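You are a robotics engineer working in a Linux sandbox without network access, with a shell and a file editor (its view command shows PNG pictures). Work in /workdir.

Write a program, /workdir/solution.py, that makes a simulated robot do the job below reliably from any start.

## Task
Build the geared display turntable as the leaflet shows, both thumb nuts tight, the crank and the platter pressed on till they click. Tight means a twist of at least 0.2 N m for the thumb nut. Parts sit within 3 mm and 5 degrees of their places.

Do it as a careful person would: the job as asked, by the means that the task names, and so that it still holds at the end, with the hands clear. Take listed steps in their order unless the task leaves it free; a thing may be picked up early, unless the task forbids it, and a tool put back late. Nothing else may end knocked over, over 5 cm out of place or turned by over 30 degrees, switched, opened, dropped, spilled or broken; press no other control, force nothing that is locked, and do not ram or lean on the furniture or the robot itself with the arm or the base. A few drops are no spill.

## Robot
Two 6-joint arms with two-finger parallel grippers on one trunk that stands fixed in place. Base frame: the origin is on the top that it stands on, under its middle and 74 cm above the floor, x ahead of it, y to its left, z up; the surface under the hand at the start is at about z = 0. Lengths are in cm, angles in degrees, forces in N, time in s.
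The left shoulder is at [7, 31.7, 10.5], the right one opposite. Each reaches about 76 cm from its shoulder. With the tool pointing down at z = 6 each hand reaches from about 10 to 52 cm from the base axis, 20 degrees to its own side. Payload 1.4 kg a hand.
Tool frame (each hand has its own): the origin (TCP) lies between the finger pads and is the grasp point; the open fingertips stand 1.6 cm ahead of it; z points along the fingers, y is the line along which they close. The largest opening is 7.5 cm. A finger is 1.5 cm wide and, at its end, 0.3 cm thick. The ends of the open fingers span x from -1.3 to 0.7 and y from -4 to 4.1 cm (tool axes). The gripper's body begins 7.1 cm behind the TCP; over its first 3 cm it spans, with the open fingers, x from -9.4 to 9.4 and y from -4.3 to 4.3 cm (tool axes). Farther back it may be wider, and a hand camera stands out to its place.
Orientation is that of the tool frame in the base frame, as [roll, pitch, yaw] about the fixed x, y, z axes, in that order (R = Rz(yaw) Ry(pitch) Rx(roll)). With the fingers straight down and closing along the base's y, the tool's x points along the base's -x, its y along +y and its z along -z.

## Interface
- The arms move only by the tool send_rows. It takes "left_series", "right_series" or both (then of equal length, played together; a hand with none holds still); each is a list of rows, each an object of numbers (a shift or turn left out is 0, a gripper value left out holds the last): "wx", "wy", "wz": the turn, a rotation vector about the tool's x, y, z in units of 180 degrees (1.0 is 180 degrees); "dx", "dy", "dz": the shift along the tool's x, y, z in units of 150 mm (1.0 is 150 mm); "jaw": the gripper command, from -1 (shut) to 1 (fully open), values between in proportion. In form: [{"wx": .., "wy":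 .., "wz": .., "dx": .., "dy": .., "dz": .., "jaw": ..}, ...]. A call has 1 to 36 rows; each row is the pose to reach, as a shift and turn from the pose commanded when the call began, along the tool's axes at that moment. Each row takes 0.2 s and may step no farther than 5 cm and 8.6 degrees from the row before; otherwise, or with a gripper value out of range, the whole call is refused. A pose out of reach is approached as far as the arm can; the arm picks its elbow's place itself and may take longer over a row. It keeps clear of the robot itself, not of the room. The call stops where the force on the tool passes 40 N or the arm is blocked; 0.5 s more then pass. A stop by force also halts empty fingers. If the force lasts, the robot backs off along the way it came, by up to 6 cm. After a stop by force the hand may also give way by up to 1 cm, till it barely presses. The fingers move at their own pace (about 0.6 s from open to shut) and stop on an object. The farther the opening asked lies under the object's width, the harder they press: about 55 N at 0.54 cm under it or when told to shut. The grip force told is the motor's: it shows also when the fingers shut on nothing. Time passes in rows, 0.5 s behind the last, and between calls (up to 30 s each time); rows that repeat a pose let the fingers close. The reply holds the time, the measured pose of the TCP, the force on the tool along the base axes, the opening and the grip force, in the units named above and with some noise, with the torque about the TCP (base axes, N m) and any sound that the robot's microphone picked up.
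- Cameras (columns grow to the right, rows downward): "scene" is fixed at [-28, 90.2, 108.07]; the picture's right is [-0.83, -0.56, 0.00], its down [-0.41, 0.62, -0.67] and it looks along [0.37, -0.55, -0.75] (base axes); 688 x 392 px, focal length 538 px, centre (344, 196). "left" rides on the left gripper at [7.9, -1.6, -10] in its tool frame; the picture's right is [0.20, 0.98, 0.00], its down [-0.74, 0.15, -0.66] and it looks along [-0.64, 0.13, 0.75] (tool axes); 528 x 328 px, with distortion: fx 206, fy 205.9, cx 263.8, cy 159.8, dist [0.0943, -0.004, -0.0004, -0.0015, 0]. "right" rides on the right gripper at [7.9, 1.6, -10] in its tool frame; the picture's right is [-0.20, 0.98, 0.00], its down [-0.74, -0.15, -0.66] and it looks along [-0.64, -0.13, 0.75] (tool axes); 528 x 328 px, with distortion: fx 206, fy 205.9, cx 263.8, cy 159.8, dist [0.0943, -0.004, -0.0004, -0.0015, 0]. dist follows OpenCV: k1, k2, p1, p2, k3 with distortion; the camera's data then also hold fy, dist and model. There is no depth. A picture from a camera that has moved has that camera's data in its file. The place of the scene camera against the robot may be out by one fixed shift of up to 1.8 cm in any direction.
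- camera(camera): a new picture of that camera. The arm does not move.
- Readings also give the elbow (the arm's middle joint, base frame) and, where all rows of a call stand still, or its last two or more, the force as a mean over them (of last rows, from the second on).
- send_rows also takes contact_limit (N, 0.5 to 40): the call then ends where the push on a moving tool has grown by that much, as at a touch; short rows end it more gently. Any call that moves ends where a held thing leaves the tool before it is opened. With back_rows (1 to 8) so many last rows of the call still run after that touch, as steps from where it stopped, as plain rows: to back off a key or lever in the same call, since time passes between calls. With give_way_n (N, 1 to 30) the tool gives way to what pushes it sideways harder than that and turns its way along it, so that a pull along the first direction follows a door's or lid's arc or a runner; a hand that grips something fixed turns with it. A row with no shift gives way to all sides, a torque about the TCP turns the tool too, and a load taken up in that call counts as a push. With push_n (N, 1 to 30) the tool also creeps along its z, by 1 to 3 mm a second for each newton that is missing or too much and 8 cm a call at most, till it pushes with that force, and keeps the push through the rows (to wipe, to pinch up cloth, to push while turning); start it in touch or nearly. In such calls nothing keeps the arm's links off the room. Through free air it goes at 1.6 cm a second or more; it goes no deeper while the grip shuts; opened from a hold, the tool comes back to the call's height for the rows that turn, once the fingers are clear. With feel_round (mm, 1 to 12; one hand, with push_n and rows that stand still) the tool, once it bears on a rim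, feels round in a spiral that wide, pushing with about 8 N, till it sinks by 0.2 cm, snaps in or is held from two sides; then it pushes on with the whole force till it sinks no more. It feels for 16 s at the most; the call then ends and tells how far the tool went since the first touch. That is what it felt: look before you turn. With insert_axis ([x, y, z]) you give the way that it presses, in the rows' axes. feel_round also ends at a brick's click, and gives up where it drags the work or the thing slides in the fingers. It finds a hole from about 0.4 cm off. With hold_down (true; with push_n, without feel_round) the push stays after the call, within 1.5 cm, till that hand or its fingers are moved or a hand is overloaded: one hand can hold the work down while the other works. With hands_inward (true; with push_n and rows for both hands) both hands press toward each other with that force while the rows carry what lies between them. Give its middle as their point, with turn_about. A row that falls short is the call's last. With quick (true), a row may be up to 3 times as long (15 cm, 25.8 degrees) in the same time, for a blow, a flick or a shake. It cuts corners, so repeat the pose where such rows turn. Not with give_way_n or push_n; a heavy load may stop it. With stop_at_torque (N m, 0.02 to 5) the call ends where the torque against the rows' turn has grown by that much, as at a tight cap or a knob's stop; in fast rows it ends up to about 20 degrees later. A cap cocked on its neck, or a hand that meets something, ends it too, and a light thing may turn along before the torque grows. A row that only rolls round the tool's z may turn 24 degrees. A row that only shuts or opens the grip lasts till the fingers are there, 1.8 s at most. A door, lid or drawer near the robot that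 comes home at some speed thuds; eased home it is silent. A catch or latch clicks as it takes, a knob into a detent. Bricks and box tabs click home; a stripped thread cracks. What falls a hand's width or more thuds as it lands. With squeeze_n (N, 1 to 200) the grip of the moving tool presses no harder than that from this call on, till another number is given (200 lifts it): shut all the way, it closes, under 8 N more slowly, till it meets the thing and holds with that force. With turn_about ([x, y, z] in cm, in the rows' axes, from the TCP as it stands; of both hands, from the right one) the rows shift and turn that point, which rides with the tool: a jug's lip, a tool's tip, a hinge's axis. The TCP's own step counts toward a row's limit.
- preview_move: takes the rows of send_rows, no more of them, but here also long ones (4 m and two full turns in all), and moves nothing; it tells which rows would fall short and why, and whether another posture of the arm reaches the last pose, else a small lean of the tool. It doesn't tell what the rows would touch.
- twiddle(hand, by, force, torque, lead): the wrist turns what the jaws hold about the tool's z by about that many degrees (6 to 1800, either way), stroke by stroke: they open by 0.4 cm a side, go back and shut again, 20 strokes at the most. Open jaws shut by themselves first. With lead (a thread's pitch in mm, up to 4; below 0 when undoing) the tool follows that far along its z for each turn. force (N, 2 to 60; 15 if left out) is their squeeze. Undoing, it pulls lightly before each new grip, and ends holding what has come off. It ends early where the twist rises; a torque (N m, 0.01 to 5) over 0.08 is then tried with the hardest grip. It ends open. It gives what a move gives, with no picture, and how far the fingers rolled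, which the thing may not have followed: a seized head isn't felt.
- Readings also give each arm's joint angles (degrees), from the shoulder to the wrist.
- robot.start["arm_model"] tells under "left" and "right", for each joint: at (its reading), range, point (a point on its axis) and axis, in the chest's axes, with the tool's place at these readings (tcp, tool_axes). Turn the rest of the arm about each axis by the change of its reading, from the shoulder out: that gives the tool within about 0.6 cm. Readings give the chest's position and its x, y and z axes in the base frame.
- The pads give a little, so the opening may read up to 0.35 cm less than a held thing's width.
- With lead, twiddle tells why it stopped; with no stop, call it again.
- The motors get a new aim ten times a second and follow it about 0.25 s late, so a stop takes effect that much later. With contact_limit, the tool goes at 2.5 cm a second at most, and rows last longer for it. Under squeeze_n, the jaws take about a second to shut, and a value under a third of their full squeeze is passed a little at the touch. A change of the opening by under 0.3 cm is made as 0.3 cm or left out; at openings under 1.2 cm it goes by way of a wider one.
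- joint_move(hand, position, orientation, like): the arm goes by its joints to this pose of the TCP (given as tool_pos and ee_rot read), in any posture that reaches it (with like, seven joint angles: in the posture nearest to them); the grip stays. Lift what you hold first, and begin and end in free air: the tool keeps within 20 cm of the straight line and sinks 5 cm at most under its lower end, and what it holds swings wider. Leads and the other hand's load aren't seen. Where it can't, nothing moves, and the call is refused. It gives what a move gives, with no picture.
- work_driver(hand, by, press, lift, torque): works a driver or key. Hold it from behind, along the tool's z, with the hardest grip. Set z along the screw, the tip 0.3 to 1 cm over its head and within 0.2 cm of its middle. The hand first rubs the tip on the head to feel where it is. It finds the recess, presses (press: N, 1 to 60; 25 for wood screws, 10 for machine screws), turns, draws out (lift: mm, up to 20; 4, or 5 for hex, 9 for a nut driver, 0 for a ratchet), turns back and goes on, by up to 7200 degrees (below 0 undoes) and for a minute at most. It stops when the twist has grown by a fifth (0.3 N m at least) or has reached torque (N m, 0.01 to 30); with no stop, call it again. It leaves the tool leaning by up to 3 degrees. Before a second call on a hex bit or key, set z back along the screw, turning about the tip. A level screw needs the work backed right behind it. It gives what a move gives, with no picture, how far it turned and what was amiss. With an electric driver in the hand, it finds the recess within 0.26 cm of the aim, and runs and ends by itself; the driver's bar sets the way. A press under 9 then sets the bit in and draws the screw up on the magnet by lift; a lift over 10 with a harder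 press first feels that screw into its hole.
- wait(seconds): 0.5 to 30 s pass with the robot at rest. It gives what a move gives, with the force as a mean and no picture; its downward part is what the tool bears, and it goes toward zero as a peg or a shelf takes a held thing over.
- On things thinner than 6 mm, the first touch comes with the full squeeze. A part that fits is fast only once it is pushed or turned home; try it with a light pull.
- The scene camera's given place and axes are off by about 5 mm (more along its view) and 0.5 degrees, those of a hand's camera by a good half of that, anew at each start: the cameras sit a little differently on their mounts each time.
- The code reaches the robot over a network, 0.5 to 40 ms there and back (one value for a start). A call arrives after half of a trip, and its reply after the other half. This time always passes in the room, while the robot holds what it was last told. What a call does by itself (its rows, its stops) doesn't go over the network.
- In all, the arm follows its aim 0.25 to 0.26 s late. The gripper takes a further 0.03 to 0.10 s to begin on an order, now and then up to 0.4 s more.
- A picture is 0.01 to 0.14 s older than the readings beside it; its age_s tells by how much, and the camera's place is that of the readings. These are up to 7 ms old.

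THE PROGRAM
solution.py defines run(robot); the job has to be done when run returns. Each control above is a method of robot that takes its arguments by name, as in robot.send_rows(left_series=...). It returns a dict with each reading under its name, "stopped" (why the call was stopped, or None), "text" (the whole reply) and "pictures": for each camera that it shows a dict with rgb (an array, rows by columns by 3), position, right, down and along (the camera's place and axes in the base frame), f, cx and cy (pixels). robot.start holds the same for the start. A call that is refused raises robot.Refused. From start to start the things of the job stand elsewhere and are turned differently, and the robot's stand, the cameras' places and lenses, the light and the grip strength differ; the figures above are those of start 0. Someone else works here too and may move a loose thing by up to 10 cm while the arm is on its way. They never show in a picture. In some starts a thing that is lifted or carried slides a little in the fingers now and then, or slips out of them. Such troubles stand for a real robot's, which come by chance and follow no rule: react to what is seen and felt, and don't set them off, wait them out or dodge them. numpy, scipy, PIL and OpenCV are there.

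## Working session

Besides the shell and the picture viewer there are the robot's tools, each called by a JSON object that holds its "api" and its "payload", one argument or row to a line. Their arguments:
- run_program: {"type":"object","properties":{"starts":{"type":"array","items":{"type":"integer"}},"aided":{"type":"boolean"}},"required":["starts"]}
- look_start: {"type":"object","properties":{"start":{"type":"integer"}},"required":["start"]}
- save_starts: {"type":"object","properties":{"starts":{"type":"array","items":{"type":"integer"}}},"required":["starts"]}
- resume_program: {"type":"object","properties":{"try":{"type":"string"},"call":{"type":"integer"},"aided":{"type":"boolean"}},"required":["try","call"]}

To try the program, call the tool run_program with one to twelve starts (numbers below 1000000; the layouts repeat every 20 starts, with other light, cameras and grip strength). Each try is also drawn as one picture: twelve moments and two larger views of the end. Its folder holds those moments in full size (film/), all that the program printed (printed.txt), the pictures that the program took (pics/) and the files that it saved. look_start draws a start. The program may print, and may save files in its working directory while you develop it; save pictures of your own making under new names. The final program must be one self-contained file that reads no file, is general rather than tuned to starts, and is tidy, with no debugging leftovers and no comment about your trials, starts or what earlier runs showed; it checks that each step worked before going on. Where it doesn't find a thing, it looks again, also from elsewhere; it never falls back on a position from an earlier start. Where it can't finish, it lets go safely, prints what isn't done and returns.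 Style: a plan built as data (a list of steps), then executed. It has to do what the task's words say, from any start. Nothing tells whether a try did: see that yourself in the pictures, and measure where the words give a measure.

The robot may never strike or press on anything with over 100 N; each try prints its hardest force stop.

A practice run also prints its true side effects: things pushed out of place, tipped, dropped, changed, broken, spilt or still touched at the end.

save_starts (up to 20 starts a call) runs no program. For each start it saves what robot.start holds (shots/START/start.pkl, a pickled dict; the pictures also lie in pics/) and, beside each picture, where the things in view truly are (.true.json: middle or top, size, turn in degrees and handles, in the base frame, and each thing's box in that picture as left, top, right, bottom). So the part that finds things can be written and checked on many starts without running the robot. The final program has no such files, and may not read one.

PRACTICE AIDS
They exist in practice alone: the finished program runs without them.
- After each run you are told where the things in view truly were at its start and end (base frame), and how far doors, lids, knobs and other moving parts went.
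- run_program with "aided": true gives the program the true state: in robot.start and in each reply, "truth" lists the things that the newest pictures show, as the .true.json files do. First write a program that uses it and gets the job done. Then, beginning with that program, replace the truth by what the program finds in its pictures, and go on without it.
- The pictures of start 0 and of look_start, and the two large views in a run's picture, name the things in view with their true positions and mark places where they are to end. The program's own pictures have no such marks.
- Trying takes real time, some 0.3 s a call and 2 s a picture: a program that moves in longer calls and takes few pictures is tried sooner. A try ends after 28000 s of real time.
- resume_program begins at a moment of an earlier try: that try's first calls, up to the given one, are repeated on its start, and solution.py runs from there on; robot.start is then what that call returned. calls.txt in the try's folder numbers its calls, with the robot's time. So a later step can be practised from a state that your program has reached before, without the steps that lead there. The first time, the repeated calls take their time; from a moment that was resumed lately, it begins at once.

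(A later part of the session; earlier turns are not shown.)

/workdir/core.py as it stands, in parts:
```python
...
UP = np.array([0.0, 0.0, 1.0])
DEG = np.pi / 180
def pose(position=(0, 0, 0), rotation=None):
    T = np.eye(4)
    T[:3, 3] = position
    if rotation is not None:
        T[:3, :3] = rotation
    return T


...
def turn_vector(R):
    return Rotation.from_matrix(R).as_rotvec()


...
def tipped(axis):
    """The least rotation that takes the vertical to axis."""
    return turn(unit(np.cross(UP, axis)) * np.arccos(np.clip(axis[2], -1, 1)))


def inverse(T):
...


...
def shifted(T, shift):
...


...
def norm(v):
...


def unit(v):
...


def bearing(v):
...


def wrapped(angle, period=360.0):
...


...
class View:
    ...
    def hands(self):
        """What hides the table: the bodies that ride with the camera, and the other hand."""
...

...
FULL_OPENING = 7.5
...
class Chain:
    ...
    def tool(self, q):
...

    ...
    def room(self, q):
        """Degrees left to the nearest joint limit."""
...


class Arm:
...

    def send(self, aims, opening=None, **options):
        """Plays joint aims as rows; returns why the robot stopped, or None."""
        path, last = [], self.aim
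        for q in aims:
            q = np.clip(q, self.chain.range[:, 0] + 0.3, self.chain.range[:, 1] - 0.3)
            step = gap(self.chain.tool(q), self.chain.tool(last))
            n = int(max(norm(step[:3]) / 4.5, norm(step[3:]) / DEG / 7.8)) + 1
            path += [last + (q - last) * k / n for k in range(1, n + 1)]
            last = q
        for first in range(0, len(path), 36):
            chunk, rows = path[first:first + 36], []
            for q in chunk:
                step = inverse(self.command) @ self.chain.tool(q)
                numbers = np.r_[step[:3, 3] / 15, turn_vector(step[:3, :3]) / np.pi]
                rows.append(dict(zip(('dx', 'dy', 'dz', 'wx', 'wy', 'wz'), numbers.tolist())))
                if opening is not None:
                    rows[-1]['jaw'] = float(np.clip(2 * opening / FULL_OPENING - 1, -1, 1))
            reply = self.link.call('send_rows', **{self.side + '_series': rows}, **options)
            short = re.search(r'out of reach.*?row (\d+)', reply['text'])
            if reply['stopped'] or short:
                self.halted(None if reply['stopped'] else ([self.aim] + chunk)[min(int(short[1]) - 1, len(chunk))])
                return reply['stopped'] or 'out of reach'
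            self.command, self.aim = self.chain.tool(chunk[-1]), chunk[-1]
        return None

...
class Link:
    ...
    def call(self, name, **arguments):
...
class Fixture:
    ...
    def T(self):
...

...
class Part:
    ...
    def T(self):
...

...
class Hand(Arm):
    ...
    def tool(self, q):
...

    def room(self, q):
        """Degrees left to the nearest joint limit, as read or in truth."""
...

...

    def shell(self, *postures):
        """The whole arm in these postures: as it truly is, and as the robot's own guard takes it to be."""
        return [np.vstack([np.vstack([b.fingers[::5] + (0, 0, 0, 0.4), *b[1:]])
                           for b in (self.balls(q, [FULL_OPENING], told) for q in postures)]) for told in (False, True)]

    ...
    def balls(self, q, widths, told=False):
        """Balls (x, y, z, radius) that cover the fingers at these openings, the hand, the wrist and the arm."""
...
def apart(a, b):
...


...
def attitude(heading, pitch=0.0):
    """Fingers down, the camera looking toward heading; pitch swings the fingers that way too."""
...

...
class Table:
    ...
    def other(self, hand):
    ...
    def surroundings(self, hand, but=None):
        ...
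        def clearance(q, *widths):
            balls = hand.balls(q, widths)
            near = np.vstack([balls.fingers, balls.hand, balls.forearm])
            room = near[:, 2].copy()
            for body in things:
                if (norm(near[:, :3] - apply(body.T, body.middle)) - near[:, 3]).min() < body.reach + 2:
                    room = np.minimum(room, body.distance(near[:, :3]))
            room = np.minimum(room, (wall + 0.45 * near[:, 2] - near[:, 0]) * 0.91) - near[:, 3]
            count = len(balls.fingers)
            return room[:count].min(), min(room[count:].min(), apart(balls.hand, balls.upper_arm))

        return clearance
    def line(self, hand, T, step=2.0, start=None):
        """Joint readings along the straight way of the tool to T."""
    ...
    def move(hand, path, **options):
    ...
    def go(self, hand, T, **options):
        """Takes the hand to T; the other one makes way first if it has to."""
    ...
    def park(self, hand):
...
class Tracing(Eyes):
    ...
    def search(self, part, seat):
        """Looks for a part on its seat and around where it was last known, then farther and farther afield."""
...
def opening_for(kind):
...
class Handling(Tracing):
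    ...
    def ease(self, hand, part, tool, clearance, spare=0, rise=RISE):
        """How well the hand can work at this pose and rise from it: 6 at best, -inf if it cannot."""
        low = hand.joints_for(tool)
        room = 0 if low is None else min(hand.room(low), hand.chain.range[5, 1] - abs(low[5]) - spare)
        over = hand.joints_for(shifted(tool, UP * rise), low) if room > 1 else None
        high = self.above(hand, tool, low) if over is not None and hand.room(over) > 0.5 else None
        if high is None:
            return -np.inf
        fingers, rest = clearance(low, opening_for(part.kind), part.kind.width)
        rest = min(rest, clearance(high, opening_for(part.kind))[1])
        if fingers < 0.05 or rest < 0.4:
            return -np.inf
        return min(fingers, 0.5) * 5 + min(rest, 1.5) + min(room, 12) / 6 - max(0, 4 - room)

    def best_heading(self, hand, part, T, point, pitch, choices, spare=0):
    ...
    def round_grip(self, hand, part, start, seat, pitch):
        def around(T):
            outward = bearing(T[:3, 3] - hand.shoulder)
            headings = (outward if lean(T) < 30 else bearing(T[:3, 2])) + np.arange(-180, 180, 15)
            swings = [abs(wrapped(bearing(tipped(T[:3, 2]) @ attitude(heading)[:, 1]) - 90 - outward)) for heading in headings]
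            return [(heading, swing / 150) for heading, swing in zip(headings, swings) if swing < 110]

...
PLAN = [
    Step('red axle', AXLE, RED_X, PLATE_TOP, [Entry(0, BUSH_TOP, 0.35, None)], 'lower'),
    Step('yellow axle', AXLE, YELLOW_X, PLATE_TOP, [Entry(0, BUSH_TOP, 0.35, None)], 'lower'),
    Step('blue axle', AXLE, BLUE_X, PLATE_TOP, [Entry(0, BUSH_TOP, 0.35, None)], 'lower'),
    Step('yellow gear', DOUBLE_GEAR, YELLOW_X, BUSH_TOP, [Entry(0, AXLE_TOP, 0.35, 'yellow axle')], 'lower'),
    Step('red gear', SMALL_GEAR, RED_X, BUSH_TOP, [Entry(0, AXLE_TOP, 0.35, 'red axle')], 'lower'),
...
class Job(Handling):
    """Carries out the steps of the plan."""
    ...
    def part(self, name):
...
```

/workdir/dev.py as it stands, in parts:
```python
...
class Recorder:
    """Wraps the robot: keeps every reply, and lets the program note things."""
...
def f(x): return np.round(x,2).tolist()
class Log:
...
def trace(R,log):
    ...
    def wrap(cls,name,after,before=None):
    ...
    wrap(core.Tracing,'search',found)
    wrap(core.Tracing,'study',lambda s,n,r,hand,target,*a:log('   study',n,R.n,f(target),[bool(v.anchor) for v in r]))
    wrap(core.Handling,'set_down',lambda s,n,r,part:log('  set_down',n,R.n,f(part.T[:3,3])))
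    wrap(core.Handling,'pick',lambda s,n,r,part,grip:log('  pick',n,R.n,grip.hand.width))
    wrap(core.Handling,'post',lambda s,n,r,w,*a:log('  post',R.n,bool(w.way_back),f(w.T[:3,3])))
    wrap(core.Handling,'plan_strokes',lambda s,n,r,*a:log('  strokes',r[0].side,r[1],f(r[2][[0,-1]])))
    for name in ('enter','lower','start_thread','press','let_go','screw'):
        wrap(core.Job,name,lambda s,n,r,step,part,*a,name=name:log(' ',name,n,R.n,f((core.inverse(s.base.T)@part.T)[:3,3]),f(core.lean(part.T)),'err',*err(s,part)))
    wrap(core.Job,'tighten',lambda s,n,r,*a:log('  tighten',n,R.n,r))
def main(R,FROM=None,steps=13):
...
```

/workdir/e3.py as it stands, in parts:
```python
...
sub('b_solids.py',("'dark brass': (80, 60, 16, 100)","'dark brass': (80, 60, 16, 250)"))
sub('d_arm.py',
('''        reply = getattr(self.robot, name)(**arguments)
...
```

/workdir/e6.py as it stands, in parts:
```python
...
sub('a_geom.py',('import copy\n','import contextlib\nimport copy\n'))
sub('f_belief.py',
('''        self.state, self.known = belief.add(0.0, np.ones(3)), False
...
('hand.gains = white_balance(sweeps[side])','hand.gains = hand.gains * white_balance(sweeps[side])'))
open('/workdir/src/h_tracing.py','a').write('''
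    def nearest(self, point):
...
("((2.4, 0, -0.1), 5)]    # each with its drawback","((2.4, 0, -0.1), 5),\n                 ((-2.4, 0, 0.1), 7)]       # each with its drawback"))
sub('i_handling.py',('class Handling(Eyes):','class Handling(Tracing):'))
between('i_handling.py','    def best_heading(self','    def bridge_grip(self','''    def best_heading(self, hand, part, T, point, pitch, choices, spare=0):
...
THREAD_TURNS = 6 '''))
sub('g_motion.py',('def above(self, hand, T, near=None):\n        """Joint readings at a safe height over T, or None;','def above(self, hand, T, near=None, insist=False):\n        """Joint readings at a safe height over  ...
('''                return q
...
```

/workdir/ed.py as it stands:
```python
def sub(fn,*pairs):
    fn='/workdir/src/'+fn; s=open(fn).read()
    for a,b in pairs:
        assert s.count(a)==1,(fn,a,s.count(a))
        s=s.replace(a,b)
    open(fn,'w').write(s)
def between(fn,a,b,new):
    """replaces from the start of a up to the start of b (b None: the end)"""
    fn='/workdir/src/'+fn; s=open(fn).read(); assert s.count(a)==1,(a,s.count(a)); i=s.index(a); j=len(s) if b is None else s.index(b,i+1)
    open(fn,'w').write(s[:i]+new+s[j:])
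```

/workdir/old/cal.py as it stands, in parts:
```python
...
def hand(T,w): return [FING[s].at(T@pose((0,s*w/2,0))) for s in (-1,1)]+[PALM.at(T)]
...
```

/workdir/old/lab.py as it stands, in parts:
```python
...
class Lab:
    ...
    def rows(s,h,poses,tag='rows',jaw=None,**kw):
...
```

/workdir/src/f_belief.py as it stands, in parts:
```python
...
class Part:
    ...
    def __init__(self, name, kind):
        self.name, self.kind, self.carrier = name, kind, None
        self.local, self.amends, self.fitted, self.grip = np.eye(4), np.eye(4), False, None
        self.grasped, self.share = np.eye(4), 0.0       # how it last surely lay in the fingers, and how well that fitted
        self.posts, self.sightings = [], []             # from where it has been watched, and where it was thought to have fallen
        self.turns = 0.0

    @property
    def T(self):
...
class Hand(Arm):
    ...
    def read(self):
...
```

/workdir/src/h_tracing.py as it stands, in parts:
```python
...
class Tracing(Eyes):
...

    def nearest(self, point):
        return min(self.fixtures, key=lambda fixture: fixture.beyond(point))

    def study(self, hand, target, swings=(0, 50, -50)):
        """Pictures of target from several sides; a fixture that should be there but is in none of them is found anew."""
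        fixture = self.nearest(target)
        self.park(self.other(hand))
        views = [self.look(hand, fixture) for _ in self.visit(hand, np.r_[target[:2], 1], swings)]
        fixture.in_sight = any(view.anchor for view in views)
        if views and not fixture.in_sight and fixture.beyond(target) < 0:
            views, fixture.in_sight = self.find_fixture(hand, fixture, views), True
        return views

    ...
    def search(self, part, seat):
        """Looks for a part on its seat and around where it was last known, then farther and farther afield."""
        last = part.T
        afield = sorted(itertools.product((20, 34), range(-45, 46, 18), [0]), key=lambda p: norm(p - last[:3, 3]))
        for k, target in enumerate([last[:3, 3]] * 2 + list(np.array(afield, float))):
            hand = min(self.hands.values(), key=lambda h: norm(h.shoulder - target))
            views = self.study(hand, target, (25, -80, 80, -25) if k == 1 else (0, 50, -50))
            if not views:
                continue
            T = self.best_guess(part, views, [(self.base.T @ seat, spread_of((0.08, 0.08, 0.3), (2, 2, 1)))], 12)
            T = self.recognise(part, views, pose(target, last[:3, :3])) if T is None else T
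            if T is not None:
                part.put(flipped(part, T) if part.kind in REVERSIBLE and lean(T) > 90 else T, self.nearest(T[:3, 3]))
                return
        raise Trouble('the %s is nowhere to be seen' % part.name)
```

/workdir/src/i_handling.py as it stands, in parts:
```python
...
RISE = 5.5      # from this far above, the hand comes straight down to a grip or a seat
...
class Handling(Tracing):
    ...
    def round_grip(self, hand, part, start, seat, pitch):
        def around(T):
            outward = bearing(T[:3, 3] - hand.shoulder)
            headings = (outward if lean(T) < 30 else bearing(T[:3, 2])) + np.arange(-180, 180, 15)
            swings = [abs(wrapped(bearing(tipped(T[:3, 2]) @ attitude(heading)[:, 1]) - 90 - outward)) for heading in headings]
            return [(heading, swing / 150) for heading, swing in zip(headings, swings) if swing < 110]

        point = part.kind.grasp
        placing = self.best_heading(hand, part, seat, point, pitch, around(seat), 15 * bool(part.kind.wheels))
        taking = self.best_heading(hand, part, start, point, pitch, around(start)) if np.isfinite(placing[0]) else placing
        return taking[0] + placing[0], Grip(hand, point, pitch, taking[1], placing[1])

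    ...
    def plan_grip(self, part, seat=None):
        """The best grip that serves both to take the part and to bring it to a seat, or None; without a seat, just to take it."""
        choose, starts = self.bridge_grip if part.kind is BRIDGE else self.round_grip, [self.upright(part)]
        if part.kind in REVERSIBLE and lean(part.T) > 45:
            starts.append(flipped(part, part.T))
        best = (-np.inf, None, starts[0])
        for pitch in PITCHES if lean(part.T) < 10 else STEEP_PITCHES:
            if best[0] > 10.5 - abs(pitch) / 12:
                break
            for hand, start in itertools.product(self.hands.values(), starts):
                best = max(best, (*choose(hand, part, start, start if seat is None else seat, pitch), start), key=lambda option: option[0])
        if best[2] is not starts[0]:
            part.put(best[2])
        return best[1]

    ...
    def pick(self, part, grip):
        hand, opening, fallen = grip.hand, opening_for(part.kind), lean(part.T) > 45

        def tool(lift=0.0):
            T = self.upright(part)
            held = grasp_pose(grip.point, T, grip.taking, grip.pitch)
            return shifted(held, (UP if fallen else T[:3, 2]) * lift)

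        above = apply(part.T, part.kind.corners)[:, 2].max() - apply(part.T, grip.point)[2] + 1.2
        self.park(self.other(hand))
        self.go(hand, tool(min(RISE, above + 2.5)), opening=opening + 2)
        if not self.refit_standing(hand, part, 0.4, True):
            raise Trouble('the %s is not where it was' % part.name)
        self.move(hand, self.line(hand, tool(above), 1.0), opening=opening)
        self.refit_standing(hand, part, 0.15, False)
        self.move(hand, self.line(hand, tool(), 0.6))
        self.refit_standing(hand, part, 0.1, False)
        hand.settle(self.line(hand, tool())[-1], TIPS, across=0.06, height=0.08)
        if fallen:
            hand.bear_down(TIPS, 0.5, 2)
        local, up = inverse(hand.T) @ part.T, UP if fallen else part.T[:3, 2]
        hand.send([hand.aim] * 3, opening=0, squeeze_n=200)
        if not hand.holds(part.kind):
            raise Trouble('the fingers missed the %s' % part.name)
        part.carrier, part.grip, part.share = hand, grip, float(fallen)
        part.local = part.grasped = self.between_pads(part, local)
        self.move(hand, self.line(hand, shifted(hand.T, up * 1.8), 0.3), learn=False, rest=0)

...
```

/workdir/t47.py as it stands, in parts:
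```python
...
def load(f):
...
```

```bash
cd /workdir && cat > t56.py <<'E'
import dev,core,numpy as np,pickle,re
from core import *
data=pickle.load(open('runs/032_start75/previews.pkl','rb'))
rs=np.r_[22,20,np.linspace(17,4.5,34)]; tab={}
for side,b,z,rel,pitch,poses,w,text in data:
    m=re.search(r'\(row (\d+): (.*?); short by ([\d.]+) cm and ([\d.]+)',text)
    tab[b,z,pitch,rel]='%4.1f%s'%(rs[max(int(m[1])-2,0)],' ' if 'meet' in m[2] else m[2][6]) if m else '  -  '
for b in (25,):
  for z in (3.5,8,13.5):
    print('b',b,'z',z,'  ',' '.join('%5d'%r for r in range(-105,106,15)))
    for p in (-10,0,10,20,30): print('   pitch %3d'%p,' '.join(tab[b,z,p,r] for r in range(-105,106,15)))
E
python t56.py
```

```text
b 25 z 3.5     -105   -90   -75   -60   -45   -30   -15     0    15    30    45    60    75    90   105
   pitch -10 11.7  10.9  10.6   9.8  12.1  14.0  14.3  14.0  10.9   7.5   8.7   9.8  10.6  10.9  11.7 
   pitch   0 11.7  11.3  11.3  10.9  11.7  15.1  15.9  15.9  12.8   8.7   9.8  10.6  11.3  11.3  11.7 
   pitch  10 12.1  11.3  11.7  11.7  12.8  16.2  20.0  20.0  14.7   9.8  10.9  11.7  11.7  11.3  11.7 
   pitch  20 11.7  11.7  11.7  12.1  12.1  20.0  20.0  22.0  16.6  12.1  11.7  12.1  11.7  11.3  11.7 
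   pitch  30 22.04 11.3  11.7  12.5  12.5  20.0  22.0  22.0  20.0  12.1  12.5  12.5  11.7  11.3  22.04
b 25 z 8     -105   -90   -75   -60   -45   -30   -15     0    15    30    45    60    75    90   105
   pitch -10 10.6   9.8   9.8   9.4   9.0  10.2  10.9  10.6   7.5   8.3   9.0   9.4  10.2  10.2  10.6 
   pitch   0 10.9  10.2  10.2  10.2   9.4  11.7  12.8  12.5   7.9   8.7   9.4  10.2  10.6  10.2  10.9 
   pitch  10 10.6  10.2  10.6  10.6  10.2  13.6  15.9  15.5   9.8   9.0   9.8  10.6  10.6  10.6  10.6 
   pitch  20 10.2  10.6  10.9  11.3  10.9  15.1  20.0  20.0  12.8   9.4  10.6  10.9  10.9  10.6  10.2 
   pitch  30 22.04 10.2  11.3  11.7  11.3  16.6  22.0  22.0  16.2  10.2  10.9  11.3  10.9  10.2  22.04
b 25 z 13.5     -105   -90   -75   -60   -45   -30   -15     0    15    30    45    60    75    90   105
   pitch -10 12.14 11.74 10.94 10.94 10.64 10.64 10.64 10.64 10.64 10.64 10.64 10.94 11.34 11.74 12.14
   pitch   0 12.14 10.94 10.24  9.04  8.7   7.94  7.54  7.54  7.54  7.94  8.7   9.04  9.84 10.94 12.54
   pitch  10 14.04 11.74  9.84  8.7   8.3   7.9   7.2   7.2   7.2   7.5   8.3   8.7   9.84 11.74 14.04
   pitch  20 20.04 14.04 11.34  9.44  7.9   7.5   7.9   8.7   6.8   7.2   7.9   9.04 11.34 14.04 20.04
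   pitch  30 22.04 20.04 13.64 11.34  9.44  7.94 12.1  12.8   6.44  7.94  9.44 11.34 13.64 20.04 22.04
```

```bash
cd /workdir && python - <<'E'
from ed import *
sub('d_arm.py',
("""            chunk, rows = path[first:first + 36], []
            for q in chunk:
                step = inverse(self.command) @ self.chain.tool(q)
                numbers = np.r_[step[:3, 3] / 15, turn_vector(step[:3, :3]) / np.pi]
                rows.append(dict(zip(('dx', 'dy', 'dz', 'wx', 'wy', 'wz'), numbers.tolist())))
                if opening is not None:
                    rows[-1]['jaw'] = float(np.clip(2 * opening / FULL_OPENING - 1, -1, 1))
            reply = self.link.call('send_rows', **{self.side + '_series': rows}, **options)
""","""            chunk = path[first:first + 36]
            reply = self.link.call('send_rows', **self.series(map(self.chain.tool, chunk), opening), **options)
"""),
("""    def send(self, aims, opening=None, **options):""","""    def series(self, poses, opening=None):
        \"\"\"The robot's rows for these poses of the tool.\"\"\"
        jaw = {} if opening is None else {'jaw': float(np.clip(2 * opening / FULL_OPENING - 1, -1, 1))}
        steps = [inverse(self.command) @ T for T in poses]
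        numbers = [np.r_[step[:3, 3] / 15, turn_vector(step[:3, :3]) / np.pi].tolist() for step in steps]
        return {self.side + '_series': [dict(zip(('dx', 'dy', 'dz', 'wx', 'wy', 'wz'), row), **jaw) for row in numbers]}

    def send(self, aims, opening=None, **options):"""))
sub('f_belief.py',
("""    def shell(self, *postures):""","""    def leeway(self, high, lows, opening):
        \"\"\"Asks the robot how much nearer to the shoulder, up to 1.5 cm, the hand could come at postures reached from high.\"\"\"
        inward, depths = unit((self.shoulder - self.tool(lows[-1])[:3, 3]) * (1, 1, 0)), np.arange(0.5, 1.6, 0.25)
        way = [self.chain.tool(q) for q in np.linspace(self.aim, high, 5)[1:]]
        poses = [T for q in lows for T in (self.chain.tool(q), shifted(self.tool(q), -inward))]
        trials = [shifted(T, inward * depth) for depth in depths for T in poses]
        short = re.search(r'short: row ([\\d, ]+)', self.link.call('preview_move', **self.series(way + trials, opening))['text'])
        barred = [int(row) - len(way) - 1 for row in short[1].split(',') if int(row) > len(way)] if short else []
        return depths[barred[0] // len(poses)] - 0.25 if barred else depths[-1]

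    def shell(self, *postures):"""))
sub('g_motion.py',
("""        \"\"\"A function that tells how far the fingers, and the rest of the arm, stay clear at given joints.\"\"\"""",
"""        \"\"\"A function that tells at given joints how far the fingers stay clear, the rest of the arm, and the hand of its own arm.\"\"\""""),
("""            return room[:count].min(), min(room[count:].min(), apart(balls.hand, balls.upper_arm))
""","""            return room[:count].min(), room[count:].min(), apart(np.vstack(balls[:2]), balls.upper_arm)
"""))
sub('i_handling.py',
("""        fingers, rest = clearance(low, opening_for(part.kind), part.kind.width)
        rest = min(rest, clearance(high, opening_for(part.kind))[1])
        if fingers < 0.05 or rest < 0.4:
            return -np.inf
        return min(fingers, 0.5) * 5 + min(rest, 1.5) + min(room, 12) / 6 - max(0, 4 - room)
""","""        fingers, rest, own = clearance(low, opening_for(part.kind), part.kind.width)
        rest = min(rest, *clearance(high, opening_for(part.kind))[1:])
        if fingers < 0.05 or rest < 0.4 or own < -3:
            return -np.inf
        leeway = 1.5 if own > 4.5 else hand.leeway(high, (over, low), opening_for(part.kind))
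        cramped = np.inf if leeway < 0.5 else 3 * (1.5 - leeway) + max(0, 1.5 - own) / 3
        return min(fingers, 0.5) * 5 + min(rest, 1.5) + min(room, 12) / 6 - max(0, 4 - room) - cramped
"""),
("""            swings = [abs(wrapped(bearing(tipped(T[:3, 2]) @ attitude(heading)[:, 1]) - 90 - outward)) for heading in headings]
""","""            swings = [abs(wrapped(bearing(tipped(T[:3, 2]) @ attitude(heading)[:, 1]) - 90 - outward)) for heading in headings]
"""))
E
python build.py; cat > exp3.py <<'E'
import dev,core,numpy as np,pickle,re,time
from core import *
def main(R):
    W=Job(R,PLAN); out=[]
    for h in W.hands.values(): W.park(h)
    h=W.hands['left']; d=np.array([np.cos(25*DEG),np.sin(25*DEG),0]); Rm=attitude(25+90,0)
    def at(r,zz): return pose(h.shoulder*(1,1,0)+d*r+UP*zz,Rm)
    poses=[at(22,14),at(20,3.5)]+[at(r,3.5) for r in np.linspace(17,4.5,34)]
    for w in (7.5,2):
        h.send([h.aim]*5,opening=w)
        for o in (None,7.5,2): print(w,o,R.r.preview_move(**h.series(poses,o))['text'][:45])
    print(R.r.preview_move(**h.series(poses[:3]+poses[-1:]+poses[3:5]+poses[-1:]+poses[:1]))['text'])
    print(R.r.preview_move(**h.series(poses[:3]+poses[-1:]+poses[3:5]))['text'])
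E
```

```text
(no output)
```

{"api": "run_program", "payload": {
  "starts": [75],
  "aided": true
}}

```text
start 75: the program ran to its end; ended at 11 s after 12 calls; force stops 0; side effects: none; picture: runs/033_start75/film.png
truly, at the start (base frame, cm): turntable base middle [22.1, 5.6, 2.8], turned 21.0 degrees; axle middle [17.6, 29.9, 3.0], turned -85.0 degrees; axle middle [17.9, 25.9, 3.0], turned -85.0 degrees; axle middle [18.3, 22.0, 3.0], turned -85.0 degrees; small gear middle [27.1, 37.1, 2.4], turned -85.0 degrees; double gear middle [27.8, 30.4, 1.4], turned -85.0 degrees; tall gear middle [25.3, 22.4, 3.0], turned -62.0 degrees; spacer middle [21.5, 36.0, 1.8], turned 97.0 degrees; spacer middle [15.7, 34.9, 1.8], turned 110.0 degrees; bridge middle [17.4, -21.2, 1.7], turned -97.0 degrees; hand crank middle [29.0, -14.0, 1.9], turned 148.0 degrees; platter middle [26.0, -31.1, 2.3], turned 124.0 degrees; gear tray middle [23.8, 29.5, 1.0], turned -85.0 degrees; platter tray middle [24.6, -22.1, 0.7], turned -97.0 degrees; turntable leaflet middle [51.1, 4.1, 13.3], turned -92.0 degrees
truly, at the end (base frame, cm): turntable base middle [22.1, 5.6, 2.8], turned 21.0 degrees; axle middle [17.6, 29.9, 3.0], turned -85.0 degrees; axle middle [17.9, 25.9, 3.0], turned -85.0 degrees; axle middle [18.3, 22.0, 3.0], turned -85.0 degrees; small gear middle [27.1, 37.1, 2.4], turned -85.0 degrees; double gear middle [27.8, 30.4, 1.4], turned -85.0 degrees; tall gear middle [25.3, 22.4, 3.0], turned -62.0 degrees; spacer middle [21.5, 36.0, 1.8], turned 97.0 degrees; spacer middle [15.7, 34.9, 1.8], turned 110.0 degrees; bridge middle [17.4, -21.2, 1.7], turned -97.0 degrees; platter middle [26.0, -31.1, 2.3], turned 124.0 degrees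; gear tray middle [23.8, 29.5, 1.0], turned -85.0 degrees; platter tray middle [24.6, -22.1, 0.7], turned -97.0 degrees
7.5 None left hand would fall short: row 14, 15, 16, 1
7.5 7.5 left hand would fall short: row 14, 15, 16, 1
7.5 2 left hand would fall short: row 14, 15, 16, 1
2 None left hand would fall short: row 20, 21, 22, 2
2 7.5 left hand would fall short: row 20, 21, 22, 2
2 2 left hand would fall short: row 20, 21, 22, 2
left hand would fall short: row 4, 5, 7, 8 (row 4: the arm would meet the robot's body; short by 6.7 cm and 0.0 degrees; another posture of the arm reaches the last pose)
left hand would fall short: row 4, 5 (row 4: the arm would meet the robot's body; short by 6.7 cm and 0.0 degrees; another posture of the arm reaches the last pose)
```

```bash
cd /workdir && python - <<'E'
from ed import *
sub('d_arm.py')
sub('f_belief.py',
("    def leeway(self, high, lows, opening):","    def leeway(self, high, lows):"),
("**self.series(way + trials, opening))","**self.series(way + trials))"),
("        self.turns = 0.0\n\n    @property","        self.grips, self.turns = [], 0.0                # the grips tried on it, and how far it has been screwed on\n\n    @property"))
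sub('i_handling.py',
("hand.leeway(high, (over, low), opening_for(part.kind))","hand.leeway(high, (over, low))"),
("""        def around(T):
            outward""","""        def around(T, tried=()):
            outward"""),
("""            return [(heading, swing / 150) for heading, swing in zip(headings, swings) if swing < 110]
""","""            repeats = [sum(old.hand is hand and abs(wrapped(old.taking - heading)) < 10 for old in tried) for heading in headings]
            return [(heading, swing / 150 + repeat) for heading, swing, repeat in zip(headings, swings, repeats) if swing < 110]
"""),
("point, pitch, around(start)) if","point, pitch, around(start, part.grips)) if"),
("""        choose, starts = self.bridge_grip""","""        nearer = self.nearest_hand(part.T[:3, 3])
        nearer.send([nearer.aim] * 3, opening=opening_for(part.kind))       # the robot's guard goes by the present opening
        choose, starts = self.bridge_grip"""),
("""        self.park(self.other(hand))
        self.go(hand, tool(min(RISE, above + 2.5)), opening=opening + 2)""","""        part.grips.append(grip)
        self.park(self.other(hand))
        self.go(hand, tool(min(RISE, above + 2.5)), opening=opening + 2)"""),
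("""        self.move(hand, self.line(hand, tool(above), 1.0), opening=opening)
""","""        hand.send([hand.aim] * 2, opening=opening)
        self.move(hand, self.line(hand, tool(above), 1.0))
"""))
sub('h_tracing.py',
("            hand = min(self.hands.values(), key=lambda h: norm(h.shoulder - target))\n            views = self.study(hand, target,","            views = self.study(self.nearest_hand(target), target,"),
("""    def nearest(self, point):""","""    def nearest_hand(self, point):
        return min(self.hands.values(), key=lambda hand: norm(hand.shoulder - point))

    def nearest_fixture(self, point):"""),
("fixture = self.nearest(target)","fixture = self.nearest_fixture(target)"),
("self.nearest(T[:3, 3])","self.nearest_fixture(T[:3, 3])"))
E
python build.py; python - <<'E'
import re
s=open('/workdir/dev.py').read()
s=s.replace("    wrap(core.Job,'tighten'","    wrap(core.Hand,'leeway',lambda s,n,r,high,lows:log('    leeway',R.n,r,f(lows[-1])))\n    wrap(core.Job,'tighten'")
open('/workdir/dev.py','w').write(s)
E
cat > solution.py <<'E'
import sys; sys.path.insert(0,'/workdir')
import dev
def run(robot): dev.main(dev.Recorder(robot))
E
cp solution.py stub_plain.py; grep -n "bridge" -A3 runs/030_start77/printed.txt; sed -n '560,900p' runs/030_start77/calls.txt | awk '{print $NF}' | uniq -c | awk '{printf "%s%s ",$1,substr($2,1,1)}'
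```

```text
1:bridge: the bridge does not go down
2-The turntable is built.
1s 2c 7s 2c 6s 2c 1s 2c 13s 2c 12s 2c 9s 2c 10s 2c 1s 2c 12s 2c 12s 2c 12s 2c 16s 4c 13s 2c 11s 2c 8s 2c 10s 2c 5s 2c 6s 2c 7s 2c 8s 2c 9s 2c 7s 1c 2s 2c 1s 2c 9s 2c 4s 2c 4s 4c 12s 2c 12s 2c 12s 2c 11s 4c 9s 
```

View /workdir/runs/030_start77/film.png

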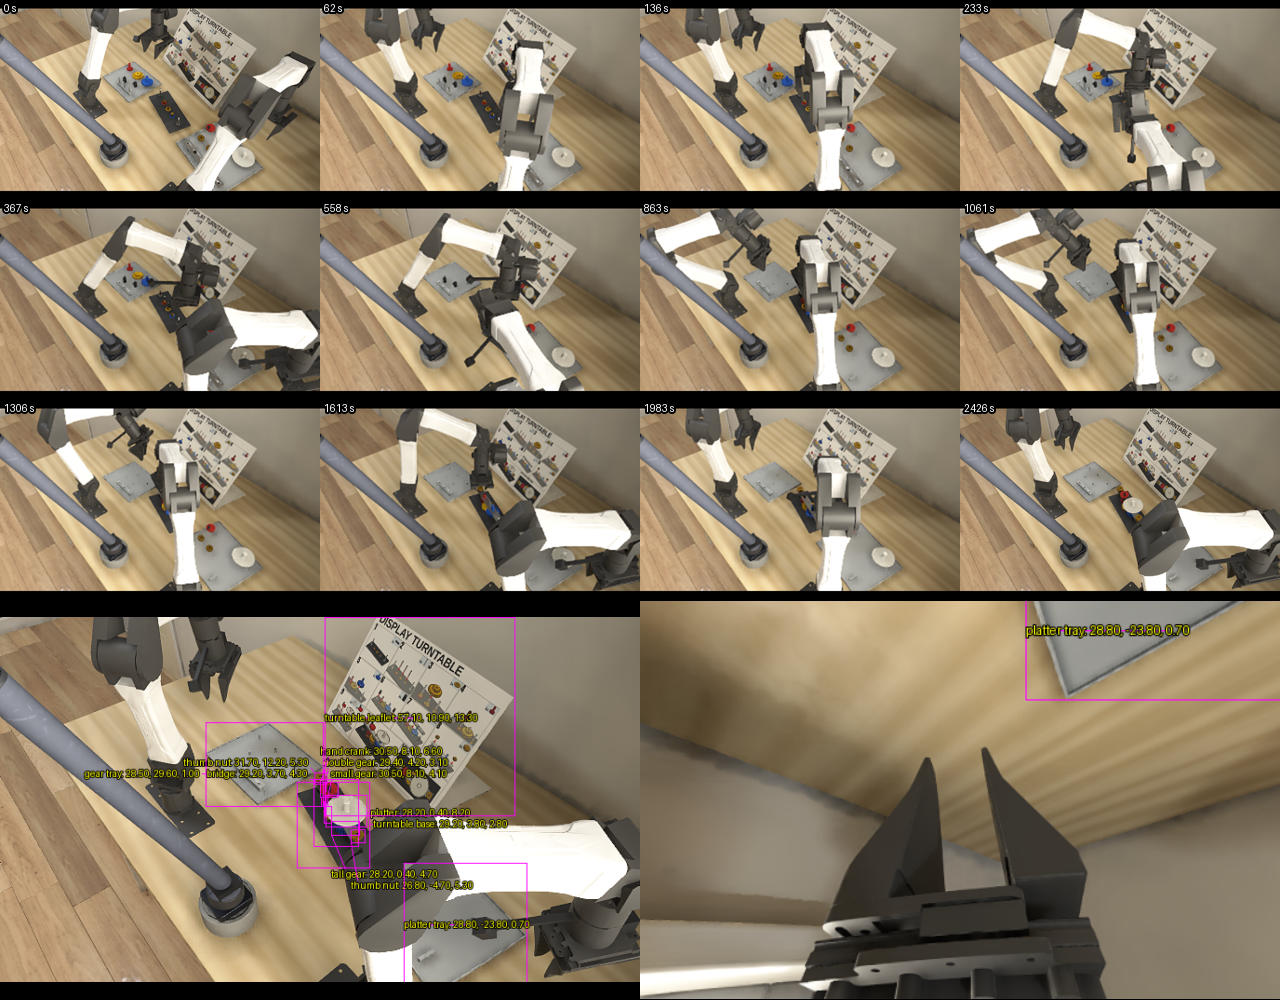

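{"api": "run_program", "payload": {
  "starts": [75,77,95,97],
  "aided": true
}}

```text
start 75: the program ran to its end; ended at 2236 s after 1162 calls; force stops 0; side effects: none; picture: runs/034_start75/film.png
truly, at the start (base frame, cm): turntable base middle [22.1, 5.6, 2.8], turned 21.0 degrees; axle middle [17.6, 29.9, 3.0], turned -85.0 degrees; axle middle [17.9, 25.9, 3.0], turned -85.0 degrees; axle middle [18.3, 22.0, 3.0], turned -85.0 degrees; small gear middle [27.1, 37.1, 2.4], turned -85.0 degrees; double gear middle [27.8, 30.4, 1.4], turned -85.0 degrees; tall gear middle [25.3, 22.4, 3.0], turned -62.0 degrees; spacer middle [21.5, 36.0, 1.8], turned 97.0 degrees; spacer middle [15.7, 34.9, 1.8], turned 110.0 degrees; bridge middle [17.4, -21.2, 1.7], turned -97.0 degrees; hand crank middle [29.0, -14.0, 1.9], turned 148.0 degrees; platter middle [26.0, -31.1, 2.3], turned 124.0 degrees; gear tray middle [23.8, 29.5, 1.0], turned -85.0 degrees; platter tray middle [24.6, -22.1, 0.7], turned -97.0 degrees; turntable leaflet middle [51.1, 4.1, 13.3], turned -92.0 degrees
truly, at the end (base frame, cm): turntable base middle [22.1, 5.7, 2.8], turned 21.0 degrees; small gear middle [17.9, 4.1, 4.1], turned -170.0 degrees; double gear middle [21.6, 5.5, 3.1], turned -139.0 degrees; tall gear middle [25.3, 6.9, 4.7], turned -87.0 degrees; bridge middle [22.1, 5.7, 4.3], turned 21.0 degrees; thumb nut middle [30.3, 8.9, 5.3], turned -81.0 degrees; thumb nut middle [13.8, 2.6, 5.3], turned 12.0 degrees; hand crank middle [17.9, 4.1, 6.6], turned 140.0 degrees; platter middle [25.3, 6.9, 8.2], turned -166.0 degrees; gear tray middle [23.9, 29.6, 1.0], turned -85.0 degrees; platter tray middle [24.6, -22.1, 0.7], turned -97.0 degrees
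END 1162 3108 619

start 77: the program ran to its end; ended at 2070 s after 1195 calls; force stops 0; side effects: none; picture: runs/034_start77/film.png
truly, at the start (base frame, cm): turntable base middle [29.3, 3.7, 2.8], turned -106.0 degrees; axle middle [22.3, 30.5, 3.0], turned -90.0 degrees; axle middle [22.3, 26.5, 3.0], turned -90.0 degrees; axle middle [22.3, 22.5, 3.0], turned -90.0 degrees; small gear middle [32.5, 36.7, 2.4], turned -90.0 degrees; double gear middle [32.5, 30.0, 1.4], turned -90.0 degrees; tall gear middle [32.5, 22.5, 3.0], turned -90.0 degrees; spacer middle [25.3, 30.6, 1.8], turned -36.0 degrees; spacer middle [27.3, 24.8, 1.8], turned 71.0 degrees; bridge middle [21.7, -22.5, 1.7], turned -100.0 degrees; thumb nut middle [28.9, -15.2, 1.2], turned -100.0 degrees; thumb nut middle [28.0, -20.3, 1.2], turned -100.0 degrees; hand crank middle [35.5, -14.3, 1.9], turned -11.0 degrees; platter middle [34.6, -30.4, 2.3], turned -10.0 degrees; gear tray middle [28.5, 29.5, 1.0], turned -90.0 degrees; platter tray middle [28.8, -23.8, 0.7], turned -100.0 degrees
truly, at the end (base frame, cm): turntable base middle [29.3, 3.7, 2.8], turned -106.0 degrees; small gear middle [30.5, 8.0, 4.1], turned -150.0 degrees; double gear middle [29.4, 4.2, 3.1], turned -124.0 degrees; tall gear middle [28.3, 0.4, 4.7], turned -124.0 degrees; spacer middle [26.8, -4.7, 2.9], turned -114.0 degrees; spacer middle [31.7, 12.2, 2.9], turned 77.0 degrees; bridge middle [29.3, 3.7, 4.6], turned -106.0 degrees; thumb nut middle [28.9, -15.2, 1.2], turned -100.0 degrees; thumb nut middle [21.5, 9.3, 0.7], turned -66.0 degrees; platter middle [34.6, -30.4, 2.3], turned -10.0 degrees; gear tray middle [28.6, 29.5, 1.0], turned -90.0 degrees; platter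 tray middle [28.8, -23.8, 0.7], turned -100.0 degrees; turntable leaflet middle [57.1, 10.9, 13.3], turned -100.0 degrees
red axle: the red axle is not where it was
second spacer: the second spacer is not where it was
first thumb nut: no grip serves for the first thumb nut
first thumb nut: no grip serves for the first thumb nut
first thumb nut: no grip serves for the first thumb nut
first thumb nut: no grip serves for the first thumb nut
first thumb nut: no grip serves for the first thumb nut
first thumb nut: no grip serves for the first thumb nut
GAVE UP 9
END 1195 2505 677

start 95: the program ran to its end; ended at 2203 s after 1199 calls; force stops 0; side effects: none; picture: runs/034_start95/film.png
truly, at the start (base frame, cm): turntable base middle [22.1, 5.6, 2.8], turned 21.0 degrees; axle middle [17.6, 29.9, 3.0], turned -85.0 degrees; axle middle [17.9, 25.9, 3.0], turned -85.0 degrees; axle middle [18.3, 22.0, 3.0], turned -85.0 degrees; small gear middle [27.1, 37.1, 2.4], turned -85.0 degrees; double gear middle [27.8, 30.4, 1.4], turned -85.0 degrees; tall gear middle [25.3, 22.4, 3.0], turned -62.0 degrees; spacer middle [21.5, 36.0, 1.8], turned 97.0 degrees; spacer middle [15.7, 34.9, 1.8], turned 110.0 degrees; bridge middle [17.4, -21.2, 1.7], turned -97.0 degrees; thumb nut middle [22.0, -21.9, 1.2], turned -14.0 degrees; hand crank middle [29.0, -14.0, 1.9], turned 148.0 degrees; platter middle [26.0, -31.1, 2.3], turned 124.0 degrees; gear tray middle [23.8, 29.5, 1.0], turned -85.0 degrees; platter tray middle [24.6, -22.1, 0.7], turned -97.0 degrees; turntable leaflet middle [51.1, 4.1, 13.3], turned -92.0 degrees
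truly, at the end (base frame, cm): turntable base middle [22.0, 5.7, 2.8], turned 21.0 degrees; small gear middle [17.8, 4.0, 4.1], turned -166.0 degrees; double gear middle [21.6, 5.5, 3.1], turned -141.0 degrees; tall gear middle [25.3, 6.9, 4.7], turned -86.0 degrees; spacer middle [13.8, 2.5, 2.8], turned 5.0 degrees; bridge middle [22.0, 5.6, 4.3], turned 21.0 degrees; thumb nut middle [13.8, 2.5, 5.3], turned 10.0 degrees; hand crank middle [17.8, 4.0, 6.6], turned -133.0 degrees; platter middle [25.3, 6.9, 8.2], turned -168.0 degrees; gear tray middle [23.8, 29.5, 1.0], turned -85.0 degrees; platter tray middle [24.6, -22.1, 0.7], turned -97.0 degrees
second spacer: the second spacer is not where it was
END 1199 2918 551

start 97: the program ran to its end; ended at 2164 s after 1205 calls; force stops 0; side effects: none; picture: runs/034_start97/film.png
truly, at the start (base frame, cm): turntable base middle [29.3, 3.7, 2.8], turned -106.0 degrees; axle middle [22.3, 22.5, 3.0], turned -90.0 degrees; small gear middle [32.5, 36.7, 2.4], turned -90.0 degrees; double gear middle [32.5, 30.0, 1.4], turned -90.0 degrees; tall gear middle [32.5, 22.5, 3.0], turned -90.0 degrees; spacer middle [25.3, 30.6, 1.8], turned -36.0 degrees; spacer middle [27.3, 24.8, 1.8], turned 71.0 degrees; bridge middle [21.7, -22.5, 1.7], turned -100.0 degrees; thumb nut middle [28.9, -15.2, 1.2], turned -100.0 degrees; thumb nut middle [28.0, -20.3, 1.2], turned -100.0 degrees; hand crank middle [35.5, -14.3, 1.9], turned -11.0 degrees; platter middle [34.6, -30.4, 2.3], turned -10.0 degrees; gear tray middle [28.5, 29.5, 1.0], turned -90.0 degrees; platter tray middle [28.8, -23.8, 0.7], turned -100.0 degrees; turntable leaflet middle [57.1, 10.9, 13.3], turned -100.0 degrees
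truly, at the end (base frame, cm): turntable base middle [29.3, 3.8, 2.8], turned -107.0 degrees; tall gear middle [28.3, 0.4, 4.7], turned -124.0 degrees; bridge middle [29.2, 3.7, 4.3], turned -107.0 degrees; thumb nut middle [26.8, -4.7, 5.3], turned -110.0 degrees; thumb nut middle [31.8, 12.2, 5.3], turned -90.0 degrees; hand crank middle [30.6, 8.1, 6.6], turned 48.0 degrees; platter middle [28.3, 0.4, 8.2], turned -45.0 degrees; gear tray middle [28.5, 29.5, 1.0], turned -90.0 degrees; platter tray middle [28.8, -23.8, 0.7], turned -100.0 degrees; turntable leaflet middle [57.1, 10.9, 13.3], turned -100.0 degrees
END 1205 2928 545
```

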